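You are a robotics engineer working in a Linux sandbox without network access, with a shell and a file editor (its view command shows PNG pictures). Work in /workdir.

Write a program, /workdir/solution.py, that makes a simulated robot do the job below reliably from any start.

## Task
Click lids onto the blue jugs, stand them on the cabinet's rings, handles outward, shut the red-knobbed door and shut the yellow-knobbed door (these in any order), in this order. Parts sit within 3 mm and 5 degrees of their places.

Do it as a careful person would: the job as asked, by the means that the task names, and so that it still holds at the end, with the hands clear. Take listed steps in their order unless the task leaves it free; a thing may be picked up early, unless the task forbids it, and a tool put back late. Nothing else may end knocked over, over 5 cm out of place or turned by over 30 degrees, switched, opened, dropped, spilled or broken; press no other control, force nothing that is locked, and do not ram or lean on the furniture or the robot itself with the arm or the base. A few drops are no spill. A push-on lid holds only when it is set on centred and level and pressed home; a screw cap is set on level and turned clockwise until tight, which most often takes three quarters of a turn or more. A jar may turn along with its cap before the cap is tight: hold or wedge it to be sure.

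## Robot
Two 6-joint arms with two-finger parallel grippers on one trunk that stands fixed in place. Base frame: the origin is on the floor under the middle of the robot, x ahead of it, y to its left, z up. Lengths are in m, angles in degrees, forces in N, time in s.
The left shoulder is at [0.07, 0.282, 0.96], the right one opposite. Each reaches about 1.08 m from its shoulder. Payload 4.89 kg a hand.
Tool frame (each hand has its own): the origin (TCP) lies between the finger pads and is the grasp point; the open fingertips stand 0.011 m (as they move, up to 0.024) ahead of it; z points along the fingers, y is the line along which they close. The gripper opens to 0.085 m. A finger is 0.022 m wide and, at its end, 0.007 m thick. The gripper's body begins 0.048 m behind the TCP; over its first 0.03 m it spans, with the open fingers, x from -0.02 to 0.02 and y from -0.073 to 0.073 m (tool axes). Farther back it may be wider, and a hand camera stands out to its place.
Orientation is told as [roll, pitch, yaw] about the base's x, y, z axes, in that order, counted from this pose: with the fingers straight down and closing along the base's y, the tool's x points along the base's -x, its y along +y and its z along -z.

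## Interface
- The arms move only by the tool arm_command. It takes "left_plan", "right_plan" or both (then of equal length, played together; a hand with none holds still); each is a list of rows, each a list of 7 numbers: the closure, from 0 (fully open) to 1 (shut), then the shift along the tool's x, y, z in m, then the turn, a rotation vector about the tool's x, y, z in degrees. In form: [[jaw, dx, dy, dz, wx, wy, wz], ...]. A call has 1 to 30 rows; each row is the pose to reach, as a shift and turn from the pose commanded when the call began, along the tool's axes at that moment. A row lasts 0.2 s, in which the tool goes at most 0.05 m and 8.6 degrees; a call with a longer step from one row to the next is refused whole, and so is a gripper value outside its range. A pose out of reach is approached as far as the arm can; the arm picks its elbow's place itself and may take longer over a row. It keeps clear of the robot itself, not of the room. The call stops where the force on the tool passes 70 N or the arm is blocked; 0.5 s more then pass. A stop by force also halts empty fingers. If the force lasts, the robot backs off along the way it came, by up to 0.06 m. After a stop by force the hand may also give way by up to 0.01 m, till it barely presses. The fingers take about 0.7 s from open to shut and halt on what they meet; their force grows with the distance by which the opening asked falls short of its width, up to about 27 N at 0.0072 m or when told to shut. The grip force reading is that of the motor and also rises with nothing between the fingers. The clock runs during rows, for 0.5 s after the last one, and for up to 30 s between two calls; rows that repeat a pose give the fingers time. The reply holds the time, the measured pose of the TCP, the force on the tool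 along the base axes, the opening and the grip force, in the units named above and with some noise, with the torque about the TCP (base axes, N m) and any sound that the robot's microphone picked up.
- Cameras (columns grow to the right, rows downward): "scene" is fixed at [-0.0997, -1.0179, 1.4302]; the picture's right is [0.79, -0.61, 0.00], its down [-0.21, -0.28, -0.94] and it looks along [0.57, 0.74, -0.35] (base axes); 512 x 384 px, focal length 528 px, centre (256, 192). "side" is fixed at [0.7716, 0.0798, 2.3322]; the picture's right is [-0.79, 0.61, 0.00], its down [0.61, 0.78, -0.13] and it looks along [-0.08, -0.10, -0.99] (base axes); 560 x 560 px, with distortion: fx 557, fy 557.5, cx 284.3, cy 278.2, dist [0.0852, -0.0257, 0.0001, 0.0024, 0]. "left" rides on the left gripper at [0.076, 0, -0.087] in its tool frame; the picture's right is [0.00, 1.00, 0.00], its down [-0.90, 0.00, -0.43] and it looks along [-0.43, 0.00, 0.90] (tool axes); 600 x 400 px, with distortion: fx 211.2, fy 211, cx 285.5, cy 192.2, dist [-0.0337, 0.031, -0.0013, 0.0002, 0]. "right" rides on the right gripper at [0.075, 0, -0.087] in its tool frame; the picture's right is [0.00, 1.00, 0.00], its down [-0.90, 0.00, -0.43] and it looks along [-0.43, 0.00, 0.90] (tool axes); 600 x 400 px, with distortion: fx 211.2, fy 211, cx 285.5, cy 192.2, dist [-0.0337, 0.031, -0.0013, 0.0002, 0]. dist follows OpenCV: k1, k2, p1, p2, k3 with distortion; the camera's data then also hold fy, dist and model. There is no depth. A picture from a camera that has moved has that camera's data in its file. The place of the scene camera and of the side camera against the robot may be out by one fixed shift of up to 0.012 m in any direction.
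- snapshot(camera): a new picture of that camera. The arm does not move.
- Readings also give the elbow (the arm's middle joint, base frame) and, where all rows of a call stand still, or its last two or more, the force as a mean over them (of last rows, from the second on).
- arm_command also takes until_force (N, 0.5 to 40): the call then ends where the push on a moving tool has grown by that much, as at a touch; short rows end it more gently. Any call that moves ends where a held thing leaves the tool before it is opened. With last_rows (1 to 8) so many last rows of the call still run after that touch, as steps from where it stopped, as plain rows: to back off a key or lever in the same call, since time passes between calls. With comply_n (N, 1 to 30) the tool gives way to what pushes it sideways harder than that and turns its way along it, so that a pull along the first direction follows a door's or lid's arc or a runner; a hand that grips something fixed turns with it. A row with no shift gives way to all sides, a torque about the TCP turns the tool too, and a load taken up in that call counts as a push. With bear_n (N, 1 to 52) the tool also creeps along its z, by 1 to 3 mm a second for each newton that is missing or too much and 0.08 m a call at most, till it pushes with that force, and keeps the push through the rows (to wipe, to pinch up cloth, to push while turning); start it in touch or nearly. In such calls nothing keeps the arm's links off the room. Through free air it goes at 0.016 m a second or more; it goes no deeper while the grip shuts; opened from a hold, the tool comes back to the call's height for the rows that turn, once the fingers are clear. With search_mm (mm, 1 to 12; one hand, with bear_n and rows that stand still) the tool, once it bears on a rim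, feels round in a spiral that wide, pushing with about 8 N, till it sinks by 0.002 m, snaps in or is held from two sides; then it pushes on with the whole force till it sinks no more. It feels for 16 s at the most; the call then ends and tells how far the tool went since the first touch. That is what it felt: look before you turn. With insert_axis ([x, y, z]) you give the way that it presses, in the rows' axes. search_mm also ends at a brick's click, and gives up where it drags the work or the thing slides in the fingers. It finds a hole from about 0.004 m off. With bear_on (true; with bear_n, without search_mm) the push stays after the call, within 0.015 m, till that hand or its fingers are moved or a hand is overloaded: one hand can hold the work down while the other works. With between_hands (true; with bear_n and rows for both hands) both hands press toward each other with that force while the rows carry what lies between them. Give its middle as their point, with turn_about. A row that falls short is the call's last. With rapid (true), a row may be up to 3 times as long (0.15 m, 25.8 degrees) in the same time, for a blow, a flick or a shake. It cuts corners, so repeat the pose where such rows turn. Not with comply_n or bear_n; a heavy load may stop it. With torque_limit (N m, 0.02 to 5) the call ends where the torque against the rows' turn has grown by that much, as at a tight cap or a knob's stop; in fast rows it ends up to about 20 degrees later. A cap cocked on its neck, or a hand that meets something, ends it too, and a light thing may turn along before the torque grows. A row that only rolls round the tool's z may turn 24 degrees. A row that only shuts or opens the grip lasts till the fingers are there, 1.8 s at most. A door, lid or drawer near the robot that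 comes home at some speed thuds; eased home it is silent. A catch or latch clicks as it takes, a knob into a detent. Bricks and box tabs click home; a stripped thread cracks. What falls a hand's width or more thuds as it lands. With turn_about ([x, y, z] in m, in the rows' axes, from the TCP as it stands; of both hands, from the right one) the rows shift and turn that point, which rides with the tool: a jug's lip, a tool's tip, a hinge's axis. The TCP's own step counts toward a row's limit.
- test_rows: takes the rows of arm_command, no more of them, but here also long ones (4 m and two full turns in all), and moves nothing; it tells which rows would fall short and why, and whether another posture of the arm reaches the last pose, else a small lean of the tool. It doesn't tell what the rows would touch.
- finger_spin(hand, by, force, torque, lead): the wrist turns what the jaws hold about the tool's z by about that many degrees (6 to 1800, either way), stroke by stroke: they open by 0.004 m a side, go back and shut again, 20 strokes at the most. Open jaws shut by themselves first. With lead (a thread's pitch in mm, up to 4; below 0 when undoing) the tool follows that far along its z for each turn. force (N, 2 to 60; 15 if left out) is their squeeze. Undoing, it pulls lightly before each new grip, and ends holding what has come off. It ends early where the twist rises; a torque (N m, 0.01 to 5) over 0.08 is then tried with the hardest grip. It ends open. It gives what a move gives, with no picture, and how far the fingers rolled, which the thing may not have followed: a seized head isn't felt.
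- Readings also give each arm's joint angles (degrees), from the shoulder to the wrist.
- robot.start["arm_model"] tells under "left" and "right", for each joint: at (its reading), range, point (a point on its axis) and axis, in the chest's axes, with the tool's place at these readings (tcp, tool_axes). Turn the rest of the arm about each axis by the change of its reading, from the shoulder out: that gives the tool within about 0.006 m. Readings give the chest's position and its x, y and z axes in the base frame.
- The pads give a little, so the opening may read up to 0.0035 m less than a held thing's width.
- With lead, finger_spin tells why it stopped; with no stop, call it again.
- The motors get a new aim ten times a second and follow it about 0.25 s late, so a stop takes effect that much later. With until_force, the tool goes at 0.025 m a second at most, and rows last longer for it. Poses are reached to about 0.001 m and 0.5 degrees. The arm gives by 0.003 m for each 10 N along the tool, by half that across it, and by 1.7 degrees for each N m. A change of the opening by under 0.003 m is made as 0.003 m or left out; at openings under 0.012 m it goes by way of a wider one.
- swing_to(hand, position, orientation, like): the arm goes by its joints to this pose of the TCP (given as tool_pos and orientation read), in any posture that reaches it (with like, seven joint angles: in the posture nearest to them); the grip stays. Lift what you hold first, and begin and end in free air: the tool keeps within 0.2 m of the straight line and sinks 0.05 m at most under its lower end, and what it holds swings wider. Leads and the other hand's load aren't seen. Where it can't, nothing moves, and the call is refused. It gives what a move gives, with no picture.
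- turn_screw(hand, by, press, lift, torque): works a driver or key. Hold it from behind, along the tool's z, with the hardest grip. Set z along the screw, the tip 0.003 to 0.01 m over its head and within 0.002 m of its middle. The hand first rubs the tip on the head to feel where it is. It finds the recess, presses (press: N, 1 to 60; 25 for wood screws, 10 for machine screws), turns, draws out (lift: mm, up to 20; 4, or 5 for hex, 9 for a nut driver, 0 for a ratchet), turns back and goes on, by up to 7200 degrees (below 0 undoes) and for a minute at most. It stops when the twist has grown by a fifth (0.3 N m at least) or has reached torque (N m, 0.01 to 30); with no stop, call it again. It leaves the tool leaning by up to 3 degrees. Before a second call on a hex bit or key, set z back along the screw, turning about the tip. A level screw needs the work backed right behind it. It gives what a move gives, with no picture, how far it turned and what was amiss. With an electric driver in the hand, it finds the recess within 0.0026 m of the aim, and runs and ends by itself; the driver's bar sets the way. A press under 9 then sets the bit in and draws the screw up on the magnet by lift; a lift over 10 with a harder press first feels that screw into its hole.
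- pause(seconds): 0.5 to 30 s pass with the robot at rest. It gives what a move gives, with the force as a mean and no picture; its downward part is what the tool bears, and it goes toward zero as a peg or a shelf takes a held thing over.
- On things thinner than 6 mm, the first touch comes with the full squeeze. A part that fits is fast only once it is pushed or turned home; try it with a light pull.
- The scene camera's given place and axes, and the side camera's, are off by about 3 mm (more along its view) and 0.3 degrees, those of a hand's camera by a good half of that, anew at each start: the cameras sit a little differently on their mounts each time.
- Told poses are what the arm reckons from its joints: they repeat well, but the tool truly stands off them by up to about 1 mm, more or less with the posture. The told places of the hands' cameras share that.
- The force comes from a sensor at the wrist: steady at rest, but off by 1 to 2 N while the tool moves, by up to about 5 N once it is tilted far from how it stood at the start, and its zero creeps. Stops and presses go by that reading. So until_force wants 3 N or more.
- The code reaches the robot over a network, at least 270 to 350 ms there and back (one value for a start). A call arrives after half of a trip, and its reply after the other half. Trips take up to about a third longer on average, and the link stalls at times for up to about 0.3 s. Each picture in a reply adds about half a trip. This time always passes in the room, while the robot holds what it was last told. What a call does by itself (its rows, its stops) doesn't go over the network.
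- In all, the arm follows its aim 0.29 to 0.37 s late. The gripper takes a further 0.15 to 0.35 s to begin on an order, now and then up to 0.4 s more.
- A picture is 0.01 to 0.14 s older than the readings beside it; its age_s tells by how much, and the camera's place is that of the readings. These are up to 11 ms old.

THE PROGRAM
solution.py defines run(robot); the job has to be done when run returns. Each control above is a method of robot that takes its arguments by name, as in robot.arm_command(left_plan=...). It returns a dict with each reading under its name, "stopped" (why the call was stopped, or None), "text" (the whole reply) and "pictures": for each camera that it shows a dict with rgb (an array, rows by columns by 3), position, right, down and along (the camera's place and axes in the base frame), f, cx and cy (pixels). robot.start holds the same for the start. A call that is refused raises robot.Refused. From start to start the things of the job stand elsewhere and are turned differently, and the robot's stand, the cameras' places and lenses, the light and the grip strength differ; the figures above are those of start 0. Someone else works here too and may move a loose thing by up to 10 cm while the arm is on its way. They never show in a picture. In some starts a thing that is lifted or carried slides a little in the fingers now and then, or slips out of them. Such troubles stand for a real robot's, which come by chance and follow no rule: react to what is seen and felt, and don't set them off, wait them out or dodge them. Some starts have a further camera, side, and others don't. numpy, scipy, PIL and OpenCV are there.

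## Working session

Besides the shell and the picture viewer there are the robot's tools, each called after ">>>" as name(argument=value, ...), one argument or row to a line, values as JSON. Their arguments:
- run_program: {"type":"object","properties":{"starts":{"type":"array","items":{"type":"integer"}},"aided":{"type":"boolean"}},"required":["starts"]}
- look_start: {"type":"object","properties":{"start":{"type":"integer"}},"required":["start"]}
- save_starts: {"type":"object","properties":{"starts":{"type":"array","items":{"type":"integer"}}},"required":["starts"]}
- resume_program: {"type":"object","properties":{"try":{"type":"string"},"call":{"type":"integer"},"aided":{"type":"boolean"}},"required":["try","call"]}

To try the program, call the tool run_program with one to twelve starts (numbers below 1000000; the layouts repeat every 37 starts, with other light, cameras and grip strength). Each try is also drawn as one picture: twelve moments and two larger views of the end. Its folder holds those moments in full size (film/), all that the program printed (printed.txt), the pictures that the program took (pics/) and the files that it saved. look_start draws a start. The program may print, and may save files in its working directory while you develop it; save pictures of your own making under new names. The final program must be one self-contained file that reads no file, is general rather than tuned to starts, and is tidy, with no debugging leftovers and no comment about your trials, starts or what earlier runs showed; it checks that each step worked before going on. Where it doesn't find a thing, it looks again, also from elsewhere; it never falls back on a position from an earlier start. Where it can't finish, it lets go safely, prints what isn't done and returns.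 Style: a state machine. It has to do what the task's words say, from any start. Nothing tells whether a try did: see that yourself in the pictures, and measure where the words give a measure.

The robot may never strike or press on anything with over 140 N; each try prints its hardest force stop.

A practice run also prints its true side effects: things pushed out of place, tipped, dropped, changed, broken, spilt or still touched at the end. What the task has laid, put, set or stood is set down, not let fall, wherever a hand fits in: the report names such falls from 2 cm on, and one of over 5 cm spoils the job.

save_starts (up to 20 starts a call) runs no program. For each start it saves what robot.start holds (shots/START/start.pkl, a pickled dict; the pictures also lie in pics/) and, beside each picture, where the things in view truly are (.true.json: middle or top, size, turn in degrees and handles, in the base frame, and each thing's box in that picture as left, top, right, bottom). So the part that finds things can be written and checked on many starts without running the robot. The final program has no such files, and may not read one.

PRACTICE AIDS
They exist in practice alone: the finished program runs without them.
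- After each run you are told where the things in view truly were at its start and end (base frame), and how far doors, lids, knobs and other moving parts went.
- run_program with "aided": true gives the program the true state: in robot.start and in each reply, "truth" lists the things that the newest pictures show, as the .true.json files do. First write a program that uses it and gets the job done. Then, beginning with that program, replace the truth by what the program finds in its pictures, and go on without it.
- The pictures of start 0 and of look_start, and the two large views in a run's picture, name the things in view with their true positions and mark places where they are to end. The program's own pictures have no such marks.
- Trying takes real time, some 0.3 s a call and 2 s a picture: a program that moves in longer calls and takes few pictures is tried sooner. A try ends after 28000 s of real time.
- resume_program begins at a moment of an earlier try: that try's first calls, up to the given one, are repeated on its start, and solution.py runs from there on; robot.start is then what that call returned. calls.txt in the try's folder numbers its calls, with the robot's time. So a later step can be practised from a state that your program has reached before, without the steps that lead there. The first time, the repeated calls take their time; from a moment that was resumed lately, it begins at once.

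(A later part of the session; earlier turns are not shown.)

```bash
cd /workdir/dev; cat p5_vision.py p6_things.py
```

```text
# ------------------------------------------------------------------------------------------ seeing


class View:
    """A picture of a hand camera, with the hand's state when it was taken."""

    def __init__(self, picture, hand):
        self.hand, self.tool = hand, hand.pose
        self.told = camera_pose(picture)
        self.focal = np.array([picture['f'], picture.get('fy', picture['f'])])
        self.centre = np.array([picture['cx'], picture['cy']])
        self.distortion = picture.get('dist', np.zeros(5))
        self.free = self.past_gripper(picture['rgb'].shape[:2], hand.width)
        rgb = cv2.GaussianBlur(picture['rgb'].astype(np.float32), (0, 0), 0.7)
        red, green, blue = cv2.split(rgb / colour_cast(rgb[self.free > 0.0]))
        total = red + green + blue + 30.0
        self.blue = (green + blue - 2.0 * red) / total
        self.crisp = (green + blue - 2.0 * red) / cv2.GaussianBlur(total, (0, 0), 5.0)
        self.colours = {'red': (red - green) / total, 'yellow': (green - blue) / total}
        self.light = np.log(total)

    @property
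    def camera(self):
        return self.told @ self.hand.mount

    def project(self, points):
        return self.pixels(apply(inverse(self.camera), points))

    def pixels(self, points):
        """Where points in the camera's frame lie in the picture."""
        x, y = np.clip(np.moveaxis(points[..., :2] / np.maximum(points[..., 2:], 1e-3), -1, 0), -2.0, 2.0)
        k1, k2, p1, p2, k3 = self.distortion
        square = x * x + y * y
        radial = np.maximum(1.0 + square * (k1 + square * (k2 + square * k3)), 0.8)
        return self.centre + self.focal * np.stack([
            x * radial + 2.0 * p1 * x * y + p2 * (square + 2.0 * x * x),
            y * radial + 2.0 * p2 * x * y + p1 * (square + 2.0 * y * y)], -1)

    def past_gripper(self, size, opening):
        """1 where the picture shows the room, 0 where the gripper is in the way."""
        free = np.zeros(size, np.float32)
        free[3:-3, 3:-3] = 1.0
        for part in gripper_parts(opening):
            corners = self.pixels(apply(inverse(self.camera) @ self.tool, part))
            cv2.fillConvexPoly(free, cv2.convexHull(corners.round().astype(np.int32)), 0.0)
        return cv2.erode(free, np.ones((9, 9), np.uint8))

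    @staticmethod
    def sample(image, pixels):
        return ndimage.map_coordinates(image, [pixels[..., 1], pixels[..., 0]], order=1)

    def sees(self, points, screens=()):
        """Which of the points are in the picture and hidden by neither the gripper nor the screens."""
        return (self.sample(self.free, self.project(points)) > 0.99) & ~hidden(self.camera[:3, 3], points, screens)

    def edges(self, pixels, normals, lines, reach):
        """How far along each normal, within reach pixels, the blue ends or (lines) peaks, and how sharply."""
        steps = np.arange(-reach - 3.0, reach + 3.1, 0.5)
        profile = self.sample(self.blue if reach > 2.0 else self.crisp,
                              pixels[:, None] + steps[:, None] * normals[:, None])
        fall = np.where(lines[:, None], profile[:, 5:-5] - (profile[:, :-10] + profile[:, 10:]) / 2,
                        profile[:, 3:-7] - profile[:, 7:-3])
        steps = steps[5:-5]
        peaks = (fall[:, 1:-1] >= fall[:, :-2]) & (fall[:, 1:-1] > fall[:, 2:])
        merit = peaks * np.sqrt(np.maximum(fall[:, 1:-1], 0.0)) * np.exp(-0.5 * (steps[1:-1] / reach) ** 2)
        rows, best = np.arange(len(pixels)), merit.argmax(axis=1) + 1
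        before, peak, after = (fall[rows, best + k] for k in (-1, 0, 1))
        fine = np.clip((after - before) / np.maximum(4.0 * peak - 2.0 * (before + after), 1e-9), -0.5, 0.5)
        return steps[best] + 0.5 * fine, peak * (merit.max(axis=1) > 0.0)


def colour_cast(colours):
    """The tint of the nearly grey ones among the colours."""
    tints = colours / (colours.mean(axis=1, keepdims=True) + 1.0)
    return np.median(tints[np.ptp(tints, axis=1) <= max(0.25, np.ptp(tints, axis=1).min())], axis=0) + 1e-6


def camera_pose(picture):
    pose = np.eye(4)
    pose[:3] = np.transpose([picture[key] for key in ('right', 'down', 'along', 'position')])
    return pose


def gripper_parts(opening):
    """Convex point sets that cover what a hand's camera sees of its gripper."""
    half, tip = opening / 2, tip_reach(opening)
    elbow = np.interp(opening, [0.0, 0.045, FULL_OPENING], [0.056, 0.061, 0.063])
    sections = [(0.010, half, half + 0.0075, tip), (0.009, half, half + 0.012, tip - 0.027),
                (0.009, half, half + 0.027, tip - 0.05), (0.011, 0.0, elbow + 0.008, tip - 0.096)]
    rings = [[(x, y, z) for x in (-wide, wide) for y in (inner, outer)] for wide, inner, outer, z in sections]
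    fingers = [np.array(a + b) * [1, side, 1] for a, b in zip(rings, rings[1:]) for side in (1, -1)]
    return fingers + [np.array(list(itertools.product((-0.02, 0.03), (-0.04, 0.04), (-0.048, -0.09))))]


def hidden(eye, points, screens):
    """Which of the points have one of the solids between them and the eye."""
    blocked = np.zeros(np.shape(points)[:-1], bool)
    for solid in screens:
        half = np.add(solid.half, [0.9 * solid.radius, 0.9 * solid.radius, 0.0])
        origin = apply(inverse(solid.pose), eye)
        ray = apply(inverse(solid.pose), points) - origin + 1e-12
        near, far = (-half - origin) / ray, (half - origin) / ray
        enters, leaves = np.minimum(near, far).max(axis=-1), np.maximum(near, far).min(axis=-1)
        blocked |= (enters < leaves) & (leaves > 0.0) & (leaves < 1.0)
    return blocked


@dataclass
class Shape:
    """What a thing looks like: convex parts that give its silhouette, and closed thin lines."""
    parts: list
    lines: list = ()
    haze: float = 0.1  # by how many pixels the whole silhouette may look too wide or too narrow
    layered: bool = False  # whether a part shows its edge in front of the parts before it

    def outline(self, view, pose):
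        """Points of the silhouette and the lines in the thing's frame, their outward normals in
        the picture, and which of them belong to lines."""
        seen = inverse(view.camera) @ pose
        hulls = []
        for part in self.parts:
            pixels = view.pixels(apply(seen, part))
            order = cv2.convexHull(pixels.astype(np.float32), returnPoints=False)[:, 0]
            hulls.append((part[order], pixels[order], outward(pixels[order], 0)))
        lines = [view.pixels(apply(seen, line)) for line in self.lines]
        pieces = [(line, outward(pixels, 1), np.ones(len(line), bool)) for line, pixels in zip(self.lines, lines)]
        for k, (corners, pixels, normals) in enumerate(hulls):
            ends = np.cumsum(np.linalg.norm(np.roll(pixels, -1, 0) - pixels, axis=1) + 1e-9)
            along = np.arange(1.0, ends[-1], max(2.5, ends[-1] / 150))
            side = np.searchsorted(ends, along)
            left = ((ends[side] - along) / np.diff(ends, prepend=0.0)[side])[:, None]
            points = left * corners[side] + (1.0 - left) * np.roll(corners, -1, 0)[side]
            probes = view.pixels(apply(seen, points))
            clear = np.ones(len(points), bool)
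            for _, other, other_normals in hulls[:0 if self.layered else k] + hulls[k + 1:]:
                for ahead in (0.5, 3.0):
                    beyond = (probes + ahead * normals[side]) @ other_normals.T - np.sum(other * other_normals, 1)
                    clear &= beyond.max(axis=1, initial=-1.0) > 0.0
            for line in lines:
                clear &= np.linalg.norm(probes[:, None] - line, axis=2).min(axis=1) > 3.0
            pieces.append((points[clear], normals[side][clear], np.zeros(clear.sum(), bool)))
        return [np.concatenate(piece) for piece in zip(*pieces)]


def outward(corners, back):
    """The normals of a convex polygon's sides (back 0) or at its corners (back 1)."""
    normals = unit((np.roll(corners, -1, 0) - np.roll(corners, back, 0))[:, ::-1] * [1.0, -1.0])
    return normals * np.sign(np.sum(normals * (corners - corners.mean(axis=0))))


@dataclass
class Fit:
    pose: np.ndarray
    values: np.ndarray
    support: float  # the share of the outline in view that lies on an edge
    points: np.ndarray  # of the outline in view, in the thing's frame

    @property
    def count(self):
        return len(self.points)


# How many pixels from the outline the rounds of a fit look for edges.
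WIDE, NEAR, NARROW = (8.0, 5.0, 3.0, 2.0, 2.0), (3.0, 2.0, 2.0), (2.0, 2.0, 2.0)


def fit(views, shape, pose_of, spread, screens=(), reaches=WIDE):
    """Finds the values, expected to lie within their spread, for which the shape at
    pose_of(values, view) has its outline on the edges in the views."""
    spread, values = np.array(spread), np.zeros(len(spread))
    for reach in reaches:
        rows = []
        for view in views:
            pose = pose_of(values, view)
            points, normals, lines = shape.outline(view, pose)
            seen = view.sees(apply(pose, points), screens)
            if seen.sum() >= 5:
                points, normals, lines = points[seen], normals[seen], lines[seen]
                pixels = view.project(apply(pose, points))
                slopes = [100.0 * np.sum((view.project(apply(pose_of(values + step, view), points)) - pixels)
                                         * normals, 1) for step in np.diag(spread) / 100.0]
                rows.append((*view.edges(pixels, normals, lines, reach),
                             np.transpose([*slopes, shape.haze * ~lines]), points))
        if not rows:
            return Fit(pose_of(values, None), values, 0.0, np.zeros((0, 3)))
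        offsets, strengths, slopes, points = (np.concatenate(column) for column in zip(*rows))
        misses = offsets
        for scale in np.linspace(reach, reach / 3.0, 6):
            weights = np.clip(strengths / 0.06, 0.0, 1.0) ** 2 / (1.0 + (misses / scale) ** 2) ** 2 * 2.0 / reach
            step = np.linalg.solve((slopes.T * weights) @ slopes + np.eye(len(values) + 1),
                                   (slopes.T * weights) @ offsets - np.r_[values / spread, 0.0])
            misses = offsets - slopes @ step
        values = values + step[:-1] * spread
    on_edge = np.clip(strengths / 0.04, 0.0, 1.0) * np.exp(-0.5 * (misses / 0.9) ** 2)
    return Fit(pose_of(values, None), values, float(on_edge.mean()), points)


def slid(pose, values):
    """A pose after a shift in x, y, z and a turn (rad) about the upright through its origin."""
    return shift(*pose[:3, 3] + values[:3]) @ nudge([0, 0, 0, 0, 0, values[3]]) @ shift(*-pose[:3, 3]) @ pose


RINGS = Shape([], [circle(RING_RADIUS, CABINET_FLOOR) + (x, y, 0.0) for x, y in RING_SPOTS])


def ring_filter(radius, step, width):
    """Weights that respond to a thin circle on a grid."""
    reach = int((radius + 4 * width) / step)
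    across = (np.hypot(*np.mgrid[-reach:reach + 1, -reach:reach + 1]) * step - radius) / width
    on, beside = np.exp(-across ** 2 / 2), np.exp(-(abs(across) - 2.5) ** 2 / 2)
    return on / on.sum() - beside / beside.sum()


def find_cabinet(views):
    """The cabinet's pose, from the row of rings on its floor; None if the views don't show it."""
    step, corner = 0.004, np.array([0.35, -0.65])
    grid = corner + np.moveaxis(np.mgrid[:230, :325], 0, -1) * step
    lines = [cv2.morphologyEx(view.blue, cv2.MORPH_TOPHAT, np.ones((7, 7))).clip(0.0, 0.12) * view.free
             for view in views]
    headings = np.arange(0.0, 180.0, 1.0)
    row = np.stack([np.cos(np.radians(headings)), np.sin(np.radians(headings))]) * RING_SPOTS[2, 0] / step
    guesses = []
    for height in np.arange(0.55, 0.9, 0.01):
        points = np.dstack([grid, np.full(grid.shape[:2], height)])
        votes = sum(view.sample(line, view.project(points)) for view, line in zip(views, lines))
        votes = cv2.filter2D(votes, -1, ring_filter(RING_RADIUS, step, step))
        peaks = np.argwhere(votes == ndimage.maximum_filter(votes, 9))
        for peak in peaks[np.argsort(-votes[tuple(peaks.T)])[:8]]:
            three = np.array([ndimage.map_coordinates(votes, peak[:, None] + k * row, order=1) for k in (-1, 0, 1)])
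            merit = three.min(axis=0) + three.mean(axis=0)
            pose = standing(*corner + peak * step, height, headings[merit.argmax()])
            if pose[:2, 1] @ pose[:2, 3] < 0.0:
                pose = pose @ turn(Z, 180.0)
            guesses.append((merit.max(), pose @ shift(0.0, -RING_SPOTS[1, 1], -CABINET_FLOOR)))
    fits = [fit(views, RINGS, lambda values, _, pose=pose: slid(pose, values), (0.01, 0.01, 0.01, 0.03),
                Scene(pose).walls(), NEAR)
            for _, pose in sorted(guesses, key=lambda guess: -guess[0])[:4]]
    best = max(fits, key=lambda found: found.support * found.count)
    return best.pose if best.support > 0.5 and best.count > 100 else None


def calibrate(views, scene, hands):
    """Fits the cabinet's pose and how each camera sits on its mount to views of the rings."""
    def pose_of(values, view):
        pose = slid(scene.cabinet, values)
        if view is None:
            return pose
        first = 4 + 6 * hands.index(view.hand)
        return view.camera @ inverse(view.camera @ nudge(values[first:first + 6])) @ pose

    found = fit(views, RINGS, pose_of, [0.01, 0.01, 0.01, 0.03] + ([0.0008] * 3 + [0.0013] * 3) * len(hands),
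                scene.screens(), (5.0, 3.0, 2.0, 2.0))
    scene.cabinet = found.pose
    for hand, values in zip(hands, found.values[4:].reshape(-1, 6)):
        hand.mount = hand.mount @ nudge(values)
    return found


# --------------------------------------------------------------------------- finding jugs and lids


def lathe(*profile):
    return np.concatenate([circle(radius, height) for radius, height in profile])


def mouth(radius, height):
    """A circle drawn out to a spout opposite the handle."""
    points = circle(1.0, 0.0, 72)
    off_spout = np.degrees(np.arccos(-points[:, 0]))
    return points * (radius + 0.0045 * np.maximum(1.0 - off_spout / 30.0, 0.0) ** 1.5)[:, None] + height * Z


def jug_parts():
    along = unit(np.gradient(HANDLE[:, :2], axis=0))
    corners = [(out * a, side * b) for a, b in ((0.5, 0.3), (0.225, 0.5)) for out in (1, -1) for side in (1, -1)]
    sections = [[(r + out * thick * up, side * wide, h - out * thick * ahead) for out, side in corners]
                for (r, h, thick, wide), (ahead, up) in zip(HANDLE, along)]
    return [lathe((JUG_FOOT_RADIUS, 0.0), (0.0366, 0.004), (0.0429, 0.12)),
            np.r_[lathe((0.0429, 0.118), (0.0443, 0.121)), mouth(JUG_RIM_RADIUS, JUG_HEIGHT)],
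            *(np.array(a + b) for a, b in zip(sections, sections[1:]))]


LID_SHAPE = Shape([lathe((LID_PLUG_RADIUS, 0.0), (LID_PLUG_RADIUS, 0.0205)),
                   lathe((LID_RADIUS, 0.0205), (LID_RADIUS, LID_FLANGE), (0.02, 0.03))], layered=True)
HANDLED_BODY = Shape(jug_parts())
OPEN_JUG_SHAPE = Shape(jug_parts(), [mouth(0.0444, JUG_HEIGHT - 0.0008)], haze=0.5)
LIDDED_JUG_SHAPE = Shape(jug_parts() + [LID_SHAPE.parts[1] + LID_SEAT * Z], haze=0.5)


def shape_of(thing):
    return LID_SHAPE if isinstance(thing, Lid) else LIDDED_JUG_SHAPE if thing.lidded else OPEN_JUG_SHAPE


def fit_resting(views, thing, screens, reaches=WIDE, spread=0.008):
    """Fits the pose of a thing that stands or lies about where it is thought to."""
    if tilt_of(thing.pose) > 1.0:
        middle = shift(*thing.middle)
        centred = inverse(middle) @ thing.pose
        return fit(views, shape_of(thing),
                   lambda values, _: middle @ nudge(values[:6]) @ centred @ nudge([0, 0, 0, 0, 0, values[6]]),
                   (spread, spread, 0.002, 0.02, 0.02, 0.1, 0.08), screens, reaches)
    found = fit(views, shape_of(thing), lambda values, _: slid(thing.pose, values),
                (spread, spread, 0.0005, 1e-6 if isinstance(thing, Lid) else 0.1), screens, reaches)
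    shows_handle = np.sum(found.points[:, 0] > 0.06) >= 6
    found.pose = slid(thing.pose, found.values * [1, 1, 0, shows_handle])
    return found


def fit_again(views, thing, screens):
    """Fits a resting thing close to its known pose, or farther off where that is clearly better."""
    close, far = (fit_resting(views, thing, screens, reaches) for reaches in (NARROW, WIDE))
    return far if far.support > close.support + 0.02 else close


def fit_held(view, thing, screens):
    """Fits the pose of a thing in the fingers, in which it may have slid down or swung."""
    twist, swing, swings = (0.004, 0.004, ()) if isinstance(thing, Lid) else (0.015, 0.06, (10.0, -10.0))

    def attempt(reaches, slide, swing, sunk=0.0, swung=0.0):
        held = turn(Y, swung) @ inverse(view.tool) @ thing.pose
        return fit([view], shape_of(thing),
                   lambda values, _: shift(z=values[6] - sunk) @ view.tool @ nudge(values[:6]) @ held,
                   (0.0007, 0.001, 0.0007, twist, swing, twist, slide), screens, reaches)

    slips = [(sunk, 0.0) for sunk in (0.0, 0.006, 0.012)] + [(0.002, swung) for swung in swings]
    still = max((attempt(reaches, 0.0005, 0.004) for reaches in (NARROW, WIDE)), key=lambda found: found.support)
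    slipped = max((attempt(WIDE, 0.004, swing, *slip) for slip in slips), key=lambda found: found.support)
    return slipped if slipped.support > still.support + 0.08 else still


def handle_turn(views, jug, scene, screens):
    """By how much a supposed jug is to be turned about its axis for its handle to lie on blue."""
    turns, merits = np.arange(0.0, 360.0, 12.0), []
    for degrees in turns:
        turned = replace(jug, pose=jug.pose @ turn(Z, degrees))
        merit = 0.0 if scene.has_room_for(turned) else -np.inf
        for view in views if merit == 0.0 else ():
            points, normals, _ = HANDLED_BODY.outline(view, turned.pose)
            seen = (points[:, 0] > 0.052) & view.sees(apply(turned.pose, points), screens)
            pixels, across = view.project(apply(turned.pose, points[seen])), normals[seen]
            falls = view.sample(view.blue, pixels - 1.5 * across) - view.sample(view.blue, pixels + 3.0 * across)
            merit += np.sum(np.clip(falls, -0.1, 0.1) - 0.01)
        merits.append(merit)
    return turns[np.argmax(merits)]


def blue_spots(views, scene, window, height, templates, count):
    """The places in a window of the cabinet's plan where, at a height over the board, the pairs of
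    points of a template lie inside and outside something blue; each with its template's number."""
    step, margin = 0.005, 22
    (left, right), (front, back) = window
    plan = np.mgrid[left - margin * step:right + margin * step:step,
                    front - margin * step:back + margin * step:step, 0:1][..., 0]
    points = apply(scene.cabinet, np.moveaxis(plan, 0, -1)) + height * Z
    screens = scene.screens()
    maps = np.float32([np.where(view.sees(points, screens), view.sample(view.blue, view.project(points)), np.nan)
                       for view in views])

    def offset(point):
        i, j = np.round(np.divide(point[:2], step)).astype(int) + margin
        return maps[:, i:maps.shape[1] - 2 * margin + i, j:maps.shape[2] - 2 * margin + j]

    votes = []
    for inner, outer in templates:
        total, seen = 0.0, len(inner) / 2
        for a, b in zip(inner, outer):
            fall = np.clip(offset(a) - offset(b), -0.1, 0.1)
            total, seen = total + np.nansum(fall, axis=0), seen + np.isfinite(fall).sum(axis=0)
        votes.append(total / seen)
    best = np.max(votes, axis=0)
    peaks = np.argwhere((best == ndimage.maximum_filter(best, 11)) & (best > 0.025))
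    peaks = peaks[np.argsort(-best[tuple(peaks.T)])[:count]]
    return zip(points[tuple(peaks.T + margin)], np.argmax(votes, axis=0)[tuple(peaks.T)])


def guesses(views, scene):
    """Supposed things that would explain the blue spots on the table, and in and on the cabinet."""
    discs = [(circle(0.039, 0.0, 24), circle(0.055, 0.0, 24))]
    border = np.array([(x, y, 0.0) for x in (-1.0, -0.5, 0.0, 0.5, 1.0) for y in (-1.0, 0.0, 1.0)
                       if abs(x) == 1.0 or y])
    outer = border * [0.06, 0.06, 0.0] + 0.04 * X * border * (border[:, 1:2] == 0.0)
    headings = np.arange(0, 180, 15)
    oblongs = [[apply(turn(Z, heading), points) for points in (border * [0.06, 0.028, 0.0], outer)]
               for heading in headings]
    table = (-0.85, 0.85), (TABLE_EDGE - 0.03, 0.3)
    cabinet = (-CABINET_HALF_WIDTH, CABINET_HALF_WIDTH), (0.0, CABINET_DEPTH)
    for window, level, count in ((table, -BOARD_THICKNESS / 3, 7), (cabinet, CABINET_FLOOR, 3),
                                 (cabinet, CABINET_HEIGHT, 1)):

        def places(height, templates):
            for (x, y, z), k in blue_spots(views, scene, window, level + height, templates, count):
                top = scene.top_under((x, y, z), 0.03) if window is table else z - height
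                yield x, y, top, headings[k] + heading_of(scene.cabinet[:3, 0])

        yield from (Lid(standing(*place)) for place in places(LID_FLANGE, discs))
        yield from (Jug(standing(*place)) for place in places(JUG_HEIGHT + 0.003, discs))
        for way in ('left', 'on handle', 'propped'):
            for *point, heading in places(LYING_WAYS[way][0], oblongs):
                yield from (Jug(lying(*point, heading + back, way)) for back in (0, 180))


def shows_lid(views, pose, screens):
    """Whether the views show the deep blue of a lid where one at that pose would be."""
    points = apply(pose, circle(0.025, LID_FLANGE, 12))
    blues = np.concatenate([np.zeros(2)] + [view.sample(view.blue, view.project(points[view.sees(points, screens)]))
                                            for view in views])
    return np.median(blues) > 0.28


def tab_turn(views, pose, screens):
    """By how much the tab of a lid is turned from the x axis of its pose."""
    turns = np.arange(-90.0, 90.0, 3.0)
    frames = np.array([pose @ turn(Z, degrees) for degrees in turns])
    merits = np.zeros(len(turns))
    for view in views:
        eye = inverse(frames) @ view.camera[:, 3]
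        ends = np.array([[(-0.013, y, 0.0455), (0.013, y, 0.0455)] for y in (-0.006, 0.006)]
                        + [[(-0.015, 0.006, 0.029), (0.015, 0.006, 0.029)], [(0.016, -0.005, 0.029), (0.016, 0.005, 0.029)]])
        for (a, b), count in zip(ends, (8, 8, 9, 3)):
            facing = np.c_[np.sign(eye[:, :2]), np.ones(len(turns))][:, None]
            points = apply(frames, np.linspace(a, b, count) * facing)
            pixels = view.project(points)
            across = 1.2 * unit(pixels[:, -1:] - pixels[:, :1])[..., ::-1] * [1.0, -1.0]
            steps = (view.sample(view.light, pixels + across) - view.sample(view.light, pixels - across))
            merits += count * np.sqrt(abs(np.mean(steps * view.sees(points, screens), axis=1)))
    return turns[ndimage.gaussian_filter1d(merits, 1.0, mode='wrap').argmax()]


def door_angle(views, scene, colour):
    """How far a door stands open, by its knob; None if the views don't show the knob."""
    angles = np.arange(-3.0, DOOR_STOP + 3.0, 0.5)
    knobs = np.array([apply(scene.door_frame(colour, angle), KNOB) for angle in angles])
    merits = np.zeros(len(angles))
    for view in views:
        tint = view.colours[colour]
        size = view.focal[0] * KNOB_RADIUS / np.linalg.norm(knobs - view.camera[:3, 3], axis=1)
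        inner, outer = (view.sample(tint, view.project(knobs)[:, None]
                                    + size[:, None, None] * circle(radius, 0.0, 12)[:, :2]) for radius in (0.45, 1.9))
        merits += np.maximum(inner.mean(axis=1) - np.percentile(outer, 75, axis=1) - 0.02, 0.0) * view.sees(knobs)
    best = merits.argmax()
    near = (abs(angles - angles[best]) < 6.0) * np.maximum(merits - merits[best] / 2, 0.0)
    return float(np.clip(near @ angles / near.sum(), 0.0, DOOR_STOP)) if merits[best] > 0.08 else None


def nearest_views(views, thing, screens):
    showing = [view for view in views if view.sees(thing.middle + circle(0.04, 0.0, 6), screens).mean() > 0.4]
    return sorted(showing, key=lambda view: np.linalg.norm(view.camera[:3, 3] - thing.middle))[:4]


def merit_of(found):
    return found.support * min(1.0, found.count / 80)


def sightings(views, scene):
    """The jugs and lids that the views may show, each with its merit."""
    screens = scene.screens()
    for thing in guesses(views, scene):
        near = nearest_views(views, thing, screens)
        found = fit_resting(near, thing, screens)
        if isinstance(thing, Jug) and merit_of(found) > 0.2:
            pose = found.pose @ turn(Z, handle_turn(near, Jug(found.pose), scene, screens))
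            found, tab = max(((fit_resting(near, Jug(pose, tab), screens), tab) for tab in (None, 0.0)),
                             key=lambda pair: merit_of(pair[0]))
            found = fit_again(near, Jug(found.pose, tab), screens)
        thing.pose = found.pose
        if merit_of(found) > 0.4 and scene.has_room_for(thing):
            lid = thing.pose if isinstance(thing, Lid) else thing.pose @ thing.seat()
            if shows_lid(near, lid, screens):
                thing.turn_tab(tab_turn(near, lid, screens))
            elif isinstance(thing, Lid):
                continue
            yield merit_of(found), thing


def take_stock(views, scene, remembered):
    """Puts the jugs and lids that the views show into the scene, with what is remembered of them;
    returns those that call for a closer look."""
    scene.jugs, scene.lids = [], []
    candidates = list(sightings(views, scene))
    for thing in remembered:
        screens = Scene(scene.cabinet, scene.doors, [other for other in remembered if other is not thing]).screens()
        found = fit_again(nearest_views(views, thing, screens), thing, screens)
        if merit_of(found) > 0.45 and scene.rests(thing) and not thing.missed:
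            thing.pose = found.pose
            candidates.append((merit_of(found) + 0.1, thing))
    doubtful = []
    for merit, thing in sorted(candidates, key=lambda candidate: -candidate[0]):
        kind = scene.jugs if isinstance(thing, Jug) else scene.lids
        if len(kind) < JUG_COUNT and all(np.linalg.norm((thing.middle - other.middle) * [1.0, 1.0, 0.4]) > 0.07
                                         for other in scene.jugs + scene.lids):
            kind.append(thing)
            if thing not in remembered and (merit < 0.55 or not thing.upright):
                doubtful.append(thing)
    lost = [thing for thing in remembered if isinstance(thing, Jug) and thing not in scene.jugs]
    lid_came_off = len(scene.lids) > JUG_COUNT - sum(getattr(thing, 'clicked', False) for thing in remembered)
    for jug in scene.jugs:
        if jug not in remembered and lost:
            old = min(lost, key=lambda old: np.linalg.norm(old.middle - jug.middle) + (old.lidded != jug.lidded))
            lost.remove(old)
            jug.failures, jug.clicked = old.failures, old.clicked and (jug.lidded or not lid_came_off)
            if jug.clicked and not (jug.lidded and jug.upright):
                jug.tab = old.tab
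        if not jug.clicked:
            jug.tab, screens = None, scene.screens((jug,))
            near, seat = nearest_views(views, jug, screens), jug.pose @ jug.seat()
            if jug.upright and shows_lid(near, seat, screens):
                scene.lids.append(Lid(seat @ turn(Z, tab_turn(near, seat, screens))))
    return doubtful


def ring_as_seen(view, scene, ring):
    """The pose of a jug on a ring, by the rings that this view shows."""
    found = fit([view], RINGS, lambda values, _: slid(scene.cabinet, values), (0.001, 0.001, 0.0003, 0.002),
                scene.screens(), NEAR)
    return found.pose @ inverse(scene.cabinet) @ ring if found.support > 0.4 else ring


def foot_offset(view, ring):
    """Where a jug's foot stands in the frame of its ring, by the gap that shows between the foot
    and the ring's line; None if the view doesn't show that."""
    radii, gaps = np.arange(0.025, 0.052, 0.0004), np.arange(0.0, 0.0125, 0.0002)
    line = RING_RADIUS + np.arange(-0.003, 0.0031, 0.0002)[:, None, None]
    foot, inner, outer = line - gaps[:, None], line - RING_LINE / 2, line + RING_LINE / 2
    centred_gap, blur = RING_RADIUS - JUG_FOOT_RADIUS + 0.0006, 1.1
    offsets = np.mgrid[-0.005:0.0051:0.0001, -0.005:0.0051:0.0001].reshape(2, -1).T
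    misfits = []
    for way in circle(1.0, 0.0, 90)[np.arange(-16, 17)]:
        points = apply(ring, way * radii[:, None])
        if not view.sees(points).all():
            continue
        pixels = view.project(points)
        beside = view.project(apply(ring, way * radii[0] + 0.001 * np.cross(Z, way)))
        width = blur * np.ptp(radii) / abs(np.linalg.det([pixels[-1] - pixels[0], unit(beside - pixels[0])]))
        body, band_start, band_end = (special.ndtr((edge - radii) / width)
                                      for edge in (foot, np.maximum(inner, foot), outer))
        model = np.stack([np.ones_like(body), band_end - band_start, body], -1)
        profile = view.sample(view.blue, pixels)
        shares = profile @ model
        blues = np.linalg.solve(np.swapaxes(model, -1, -2) @ model + 1e-6 * np.eye(3), shares[..., None])[..., 0]
        errors = (profile @ profile - np.sum(blues * shares, -1) * (blues[..., 1:] >= 0.0).all(-1)).min(axis=0)
        misfits.append(np.interp(centred_gap - offsets @ way[:2], gaps, np.log(errors / errors.min())))
    misfit = np.mean(misfits, axis=0) if len(misfits) >= 15 else np.ones(1)
    return offsets[misfit.argmin()] if misfit.min() < 0.7 else None
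```

```bash
cd /workdir/dev; cat devlog.py hook.py summ.py stock.py rlib.py rplan.py; cat o1.txt o2.txt; ls /workdir/runs | tail -30
```

```text
# ---- DEV LOGGING
import pickle, time, sys, traceback, copy
np.set_printoptions(precision=1, suppress=True, linewidth=200)
LOG = open('log.txt', 'w'); REC = []; CALLS = [0]; JOB = [None]; T0 = time.time()
def log(*a): print(*a, file=LOG, flush=True)
def short(t): return 'touch' if t and 'as much as was asked' in t else t
class Proxy:
    def __init__(s, robot): s.r = robot; s.start = robot.start; s.Refused = robot.Refused; s.truth = None; s.time = 0
    def arm_command(s, **k):
        rep = s.r.arm_command(**k); CALLS[0] += 1; s.time = rep['time']
        side = 'left' if 'left_plan' in k else 'right'
        h = [l for l in rep['text'].splitlines() if l.startswith('heard')]
        if rep['stopped'] or h: log('      #%d %s stop=%r F=%s w=%.4f %s' % (CALLS[0], side[0], short(rep["stopped"]), np.array(rep[side + '_ft_force']), rep[side + '_gripper_width'], h), np.array(rep[side + '_tool_pos']) * 1000 if short(rep['stopped']) not in (None, 'touch') else '')
        return rep
    def snapshot(s, **k):
        rep = s.r.snapshot(**k); CALLS[0] += 1; s.truth = rep.get('truth'); s.pic = dict(rep['pictures'][k['camera']]); s.pic.pop('rgb'); return rep
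def plain(t): return dict(kind=type(t).__name__, pose=t.pose.copy(), tab=getattr(t, 'tab', None), clicked=getattr(t, 'clicked', None), id=id(t))
_look = Hand.look
def look(hand):
    v = _look(hand); v.n = CALLS[0]; v.truth = hand.robot.truth; S = JOB[0].scene
    REC.append(dict(n=v.n, pic=hand.robot.pic, side=hand.side, tool=hand.pose, width=hand.width, mount=hand.mount.copy(), truth=v.truth, state=JOB[0].now,
                    cabinet=S.cabinet, doors=dict(S.doors), things=[plain(t) for t in S.jugs + S.lids], load=id(hand.load), thing=id(JOB[0].move.thing) if JOB[0].move else None,
                    kind=JOB[0].move.grasp.kind if JOB[0].move else None))
    pickle.dump(REC, open('dump.pkl', 'wb'))
    return v
Hand.look = look
def err(thing, T, pose=None):
    if not T: return ''
    pose = thing.pose if pose is None else pose
    isjug = isinstance(thing, Jug); c = apply(pose, [0.0178, 0, 0.0735] if isjug else [0, 0, 0.023])
    C = [t for t in T if t['name'] == ('small blue jug' if isjug else 'blue lid')]
    if not C: return 'not in truth'
    t = min(C, key=lambda t: np.linalg.norm(t['centre'] - c))
    return 'err %s %s dyaw %.0f tilt %s/%.0f' % (((c - t['centre']) * 1000), ((apply(pose, [0.0805, 0, 0.093]) - t['handles'][0]) * 1000) if isjug else '',
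        wrap(2 * (heading_of(pose[:3, 1]) - t['yaw'])) / 2, t['tilt'], tilt_of(pose))
_locate = Job.locate
def locate(s, thing, views):
    before = thing.pose; scr = s.scene.screens((thing,)); f = fit_again(views, thing, scr); g = fit_resting(views[-1:], replace(thing, pose=f.pose), scr, NARROW)
    log('    locate #%d %s n%d sup %.2f/%.2f cnt %d moved %s %.1fdeg' % (views[-1].n, type(thing).__name__, len(views), f.support, g.support, g.count, (f.pose - before)[:3, 3] * 1000, gap(f.pose, before)[1]), err(thing, views[-1].truth, f.pose))
    _locate(s, thing, views)
Job.locate = locate
_fit_held = fit_held
def fit_held(view, thing, screens):
    f = _fit_held(view, thing, screens)
    log('    held #%d %s sup %.2f cnt %d w %.4f Fz %.1f moved %s %.1fdeg' % (view.n, type(thing).__name__, f.support, f.count, view.hand.width, view.hand.force[2], (f.pose - thing.pose)[:3, 3] * 1000, gap(f.pose, thing.pose)[1]), err(thing, view.truth, f.pose))
    return f
_ring = ring_as_seen
def ring_as_seen(view, scene, ring):
    r = _ring(view, scene, ring); log('    ring seen off', (inverse(ring) @ r)[:3, 3] * 1000); return r
_foot = foot_offset
def foot_offset(view, ring):
    r = _foot(view, ring); T = [t for t in view.truth or [] if t['name'] == 'blue lid']
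    log('    foot #%d' % view.n, None if r is None else r * 1000, 'true', min([apply(inverse(ring), t['centre'])[:2] * 1000 for t in T], key=np.linalg.norm) if T else ''); return r
_on = Job.on_ring
def on_ring(s, jug):
    o = inverse(s.scene.nearest_ring(jug)) @ jug.pose; r = _on(s, jug); log('    off ring', o[:3, 3] * 1000, '%.1fdeg' % heading_of(o[:3, 0]), r); return r
Job.on_ring = on_ring
_door = door_angle
def door_angle(views, scene, colour):
    r = _door(views, scene, colour); log('    door', colour, r, [t['now'] for t in (views[-1].truth or []) if colour in t['name'] and 'now' in t] if views else ''); return r
_lower = Job.lower
def lower(s, pose):
    r = _lower(s, pose); log('    lowered to %.1f' % (r * 1000)); return r
Job.lower = lower
_feel = Hand.feel
def feel(h, goal, force, step=0.005):
    r = _feel(h, goal, force, step)
    if r > 0.002: log('    feel left %.1f' % (r * 1000))
    return r
Hand.feel = feel
_stock = take_stock
def take_stock(views, scene, remembered):
    R = _stock(views, scene, remembered); T = [t for v in views for t in (v.truth or [])]
    log('  stock from %d views; doors %s cabinet %s %.1f' % (len(views), scene.doors, scene.cabinet[:3, 3] * 1000, heading_of(scene.cabinet[:3, 0])), [(t['pivot'], t['now']) for t in {t['name']: t for t in T if 'door' in t['name']}.values()])
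    for t in scene.jugs + scene.lids: log('    ', type(t).__name__, scene.local(t.pose[:3, 3]) * 1000, 'kept' * (t in remembered), getattr(t, 'tab', ''), getattr(t, 'clicked', ''), 'DOUBT' * (t in R), err(t, T))
    return R
def desc(S, m):
    t = m.target; l = S.local(t[:3, 3]); tool = m.thing.pose @ m.grasp.tool; f = S.local(m.thing.pose[:3, 3])
    return '%s %s %s %.0f>%.0f (%.2f,%.2f)>(%.2f,%.2f) %s c%.1f' % (m.hand.side, type(m.thing).__name__, m.grasp.kind, 180 - tilt_of(tool), 180 - tilt_of(t @ m.grasp.tool), f[0], f[1], l[0], l[1], 'lie' * int(tilt_of(t) > 30), m.cost)
def wrap_state(name):
    f = getattr(Job, name)
    def g(s):
        s.now = name; log('%s #%d t=%.0f real=%.0f' % (name.upper() if name == 'approach' else ' ' + name, CALLS[0], s.hands[0].robot.time, time.time() - T0), desc(s.scene, s.move) if name == 'approach' else '')
        if time.time() - T0 > CAP and name != 'finish': log('TIME CAP'); return s.finish
        try: return f(s)
        except Trouble as e: log('TROUBLE', name, e); raise
    g.__name__ = name; setattr(Job, name, g)
for _n in 'find_cabinet survey choose approach take carry set_down seat_lid press_lid shelve centre inspect make_way open_door shut_door recover finish'.split(): wrap_state(_n)
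CAP = 2600; Job.MOST_TROUBLES = 10
def run(robot):
    JOB[0] = Job(Proxy(robot))
    try: JOB[0].run()
    except Exception: log('CRASH', traceback.format_exc()); raise
    log('END', dict(JOB[0].tries), 'real=%.0f' % (time.time() - T0))


# ---- DEV HOOK: a forced drop on one long carry
DROP = dict(done=False)
_follow = Hand.follow
def follow(hand, way):
    job = JOB[0]
    if 'rng' not in DROP:
        DROP['rng'] = rng = np.random.default_rng(int(np.sum(hand.robot.start['pictures']['left']['rgb'][::7, ::7].astype(np.int64))) + SALT)
        DROP['kind'] = rng.choice(KINDS); DROP['skip'] = int(rng.integers(2)); log('HOOK', DROP['kind'], DROP['skip'])
    if way and job.now == 'carry' and not DROP['done'] and hand.load is not None:
        kind = 'lid' if isinstance(hand.load, Lid) else 'jug'
        pts = [hand.aim] + list(way); seg = np.array([gap(a, b)[0] for a, b in zip(pts, pts[1:])])
        if kind == DROP['kind'] and seg.sum() > 0.3:
            DROP['skip'] -= 1
            if DROP['skip'] < 0:
                DROP['done'] = True
                at = DROP['rng'].uniform(0.08, 0.85) * seg.sum(); k = int(np.searchsorted(np.cumsum(seg), at))
                for p in way[:k]: hand.go(p, 0.15)
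                part = 1 - (np.cumsum(seg)[k] - at) / seg[k]
                line = between(pts[k], pts[k + 1], 0.022, 4.0); m = int(part * len(line))
                if m > 22: hand.go(line[m - 8], 0.15); line = line[m - 7:]; m = 7
                line = line[:m + 4]; steps = inverse(hand.aim) @ line
                rows = np.c_[np.where(np.arange(len(line)) >= m - 1, 0.0 if job.move.grasp.kind == 'body' else 0.55, 1.0), steps[:, :3, 3], Rotation.from_matrix(steps[:, :3, :3]).as_rotvec(degrees=True)]
                rep = hand.robot.arm_command(**{hand.side + '_plan': rows.tolist()}); hand.readings.update(rep); hand.aim = hand.pose
                hand.load.pose = line[min(m, len(line) - 1)] @ hand.held
                log('FORCED DROP at', job.scene.local(hand.load.pose[:3, 3]) * 1000, job.move.grasp.kind)
                hand.opening = 0.04; hand.grip(0.0); hand.load.missed = True; hand.load = None
                raise Trouble('forced drop')
    return _follow(hand, way)
Hand.follow = follow
SALT = 0; KINDS = ['jug', 'jug', 'jug', 'lid']
from rlib import *
import re
np.set_printoptions(precision=1, suppress=True, linewidth=200)
for run in sorted(sum([glob.glob('/workdir/runs/'+a+'*') for a in sys.argv[1:]],[])):
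    if not os.path.exists(run+'/log.txt'): print(run,'no log'); continue
    L=open(run+'/log.txt').read().splitlines(); name=run.split('/')[-1]
    pecks=sum(bool(re.match(r'\s+feel left 2\d',l)) for l in L); sup=[float(m.group(1)) for l in L if (m:=re.search(r'(?:held #\d+ \w+ sup |/)(0\.\d\d) cnt',l))]
    slips=[l.split()[1] for l in L if l.strip().startswith('held') and (m:=re.search(r'moved \[(.*?)\] ([\d.]+)deg',l)) and (np.linalg.norm(np.fromstring(m.group(1),sep=' '))>3.5)]
    print(name,L[-1],'pecks',pecks,'minsup',sorted(sup)[:2],'slips',len(slips),open(run+'/printed.txt').read()[-300:].replace('\n',' | '))
    for k,l in enumerate(L):
        if 'CRASH' in l or 'TIME CAP' in l or ('stop=' in l and 'touch' not in l and 'stop=None' not in l) or 'thud' in l: print('   ',l.strip()[:200])
    D=pickle.load(open(run+'/dump.pkl','rb')); I=[d for d in D if d['state']=='inspect' and d['truth']]
    if I:
        T=[t for d in D for t in d['truth'] or []]; P={t['name'][0]:np.array(t['pivot']) for t in T if 'knobbed' in t['name']}
        cab=[t for t in T if t['name']=='jug cabinet']; C=standing(*(P['r']+P['y'])/2,round(heading_of(P['y']-P['r'])))
        if cab: C[:2,3]=(C[:2,3]+np.array(cab[0]['centre'][:2])-0.0785*C[:2,1])/2
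        out=[]
        for t in I[-1]['truth']:
            if t['name']=='small blue jug':
                l=apply(inverse(C),truth_jug(t)[:3,3])[:2]; e=min(l-RING_SPOTS,key=np.linalg.norm)*1000; out.append('%s %.0fdeg'%(e,wrap(t['yaw']-heading_of(C[:3,0]))))
        print('    final',' '.join(out))
# replays every survey of the runs from scratch and compares with the truth
from rlib import *
from multiprocessing import Pool
def surveys(run):
    D=list(load_run(run).values()); out=[]; cur=[]
    for k,d in enumerate(D):
        if d['state']=='survey': cur.append(d)
        elif cur: out.append((cur,d)); cur=[]
    if cur: out.append((cur,cur[-1]))
    return out
def one(a):
    run,k=a; ds,nxt=surveys(run)[k]; A=list(load_run(run).values())
    mounts={d['side']:d['mount'] for d in A if d['state'] not in('survey','find_cabinet')}
    V=[view_of(run,d,mounts.get(d['side'])) for d in ds]; S=Scene(nxt['cabinet'],dict(nxt['doors'])); t=time.time()
    take_stock(V,S,[]); T={(x['name'],tuple(np.round(x['centre'],2))):x for d in ds for x in d['truth'] if x['name'] in('small blue jug','blue lid')}.values()
    out=[]; J=[x for x in T if 'jug' in x['name']]; L=[x for x in T if 'lid' in x['name']]
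    for j in S.jugs:
        c=apply(j.pose,[0.0178,0,0.0735]); x=min(J,key=lambda x:np.linalg.norm(x['centre']-c)); e=np.linalg.norm(c-x['centre'])*1000; h=np.linalg.norm(apply(j.pose,[0.0805,0,0.093])-x['handles'][0])*1000
        out.append('%s%s %.0f/%.0f'%('BAD ' if max(e,h/2)>7 else '','J' if j.upright else 'ly',e,h))
    for l in S.lids:
        e=min(np.linalg.norm(apply(l.pose,[0,0,0.023])-x['centre']) for x in L)*1000; out.append('%sL %.0f'%('BAD ' if e>6 else '',e))
    miss=len(S.jugs)<3 or len(S.lids)<3
    return '%s %d n%d %.0fs %s'%(run,k,len(V),time.time()-t,'MISS' if miss else ''),out
if __name__=='__main__':
    jobs=[(r.split('/')[-1],k) for a in sys.argv[1:] for r in sorted(glob.glob('/workdir/runs/'+a+'*')) for k in range(len(surveys(r.split('/')[-1])))]
    with Pool(2) as p:
        for h,o in p.imap(one,jobs): print(h,' | '.join(o),flush=True)
from vlib import *
import glob
class RH:
    def __init__(s,side): s.side=side
def load_run(run):
    D=pickle.load(open(f'/workdir/runs/{run}/dump.pkl','rb'))
    F=sorted([f for f in glob.glob(f'/workdir/runs/{run}/pics/*.png') if '/000_' not in f],key=lambda f:int(f.split('/')[-1].split('_')[0]))
    if len(F)!=len(D): print('pics',len(F),'records',len(D))
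    for d,f in zip(D,F): d['file']=f; assert d['side'] in f
    return {d['n']:d for d in D}
def rgb_of(run,d):
    return cv2.imread(d['file'])[...,::-1].copy()
def view_of(run,d,mount=None):
    h=RH(d['side']); h.pose=d['tool']; h.width=d['width']; h.mount=d['mount'] if mount is None else mount
    p=dict(d['pic']); p['rgb']=rgb_of(run,d); v=View(p,h); v.rgb=p['rgb']; v.truth=d['truth']; v.d=d; v.n=d['n']; return v
def scene_of(d):
    S=Scene(d['cabinet'],dict(d['doors'])); thing=None
    for t in d['things']:
        o=Lid(t['pose']) if t['kind']=='Lid' else Jug(t['pose'],t['tab'],t['clicked'])
        (S.lids if t['kind']=='Lid' else S.jugs).append(o)
        if t['id']==d['thing']: thing=o
    return S,thing
from rlib import *
from offplan import H,desc,simulate,load
def planner_of(run,n=None):
    D=load_run(run); d=D[max(D) if n is None else n]; S,_=scene_of(d)
    for j in S.jugs: j.placed=bool(j.upright and gap(S.nearest_ring(j),j.pose)[0]<0.005)
    s,_=load(int(run.split('start')[1])%37); hands=[H('left',s),H('right',s)]
    return S,Planner(S,hands,trunk_solids(shift(*s['chest position']),[h.kinematics for h in hands])),D
def why(P,j,kinds=None):
    for h in P.hands:
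        for g in grasps_of(j):
            if kinds and g.kind not in kinds: continue
            t=j.pose@g.tool; sp=P.space(h,g.opening,without=(j,))
            r=sp.clearance(np.array([t,P.way_out(j.pose)[-1]@g.tool,t@shift(z=-0.06),t@shift(z=-0.03)]),True)
            if r.max()>-1: print(h.side,g.kind,'lean %.0f head %.0f'%(180-tilt_of(t),heading_of(t[:3,2])),(r*1000).round())
017_start3
017_start32
017_start35
018_start75
018_start78
018_start79
018_start80
018_start81
018_start82
018_start83
018_start84
018_start85
018_start86
018_start88
018_start89
019_start124
019_start129
019_start130
019_start131
019_start132
019_start133
019_start134
019_start135
019_start136
019_start137
019_start138
019_start139
020_start135
021_start0
021_start135
```

```bash
cd /workdir/dev; awk 'length>120 {print FILENAME": "FNR": "length": "$0}' p[1-7]_*.py; cat ed.py; python3 -m pyflakes --version 2>&1 | head -1; python3 -m flake8 --version 2>&1 | head -1; python3 -m pylint --version 2>&1 | head -1; cat o1.txt o2.txt
```

```text
p6_things.py: 162: 125:                         + [[(-0.015, 0.006, 0.029), (0.015, 0.006, 0.029)], [(0.016, -0.005, 0.029), (0.016, 0.005, 0.029)]])
p7_job.py: 173: 122:                 views += self.look_from(hand, [hand_pose((0.52, 0.24 * hand.outward, 1.2), heading * hand.outward, lean)])
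def sub(f, a, b, n=1):
    s = open(f).read(); assert s.count(a) == n, (f, a, s.count(a)); open(f, 'w').write(s.replace(a, b))
def between_marks(f, a, b, new):
    s = open(f).read(); i = s.index(a); j = s.index(b, i); open(f, 'w').write(s[:i] + new + s[j:])
python3.13: No module named pyflakes
python3.13: No module named flake8
python3.13: No module named pylint
```

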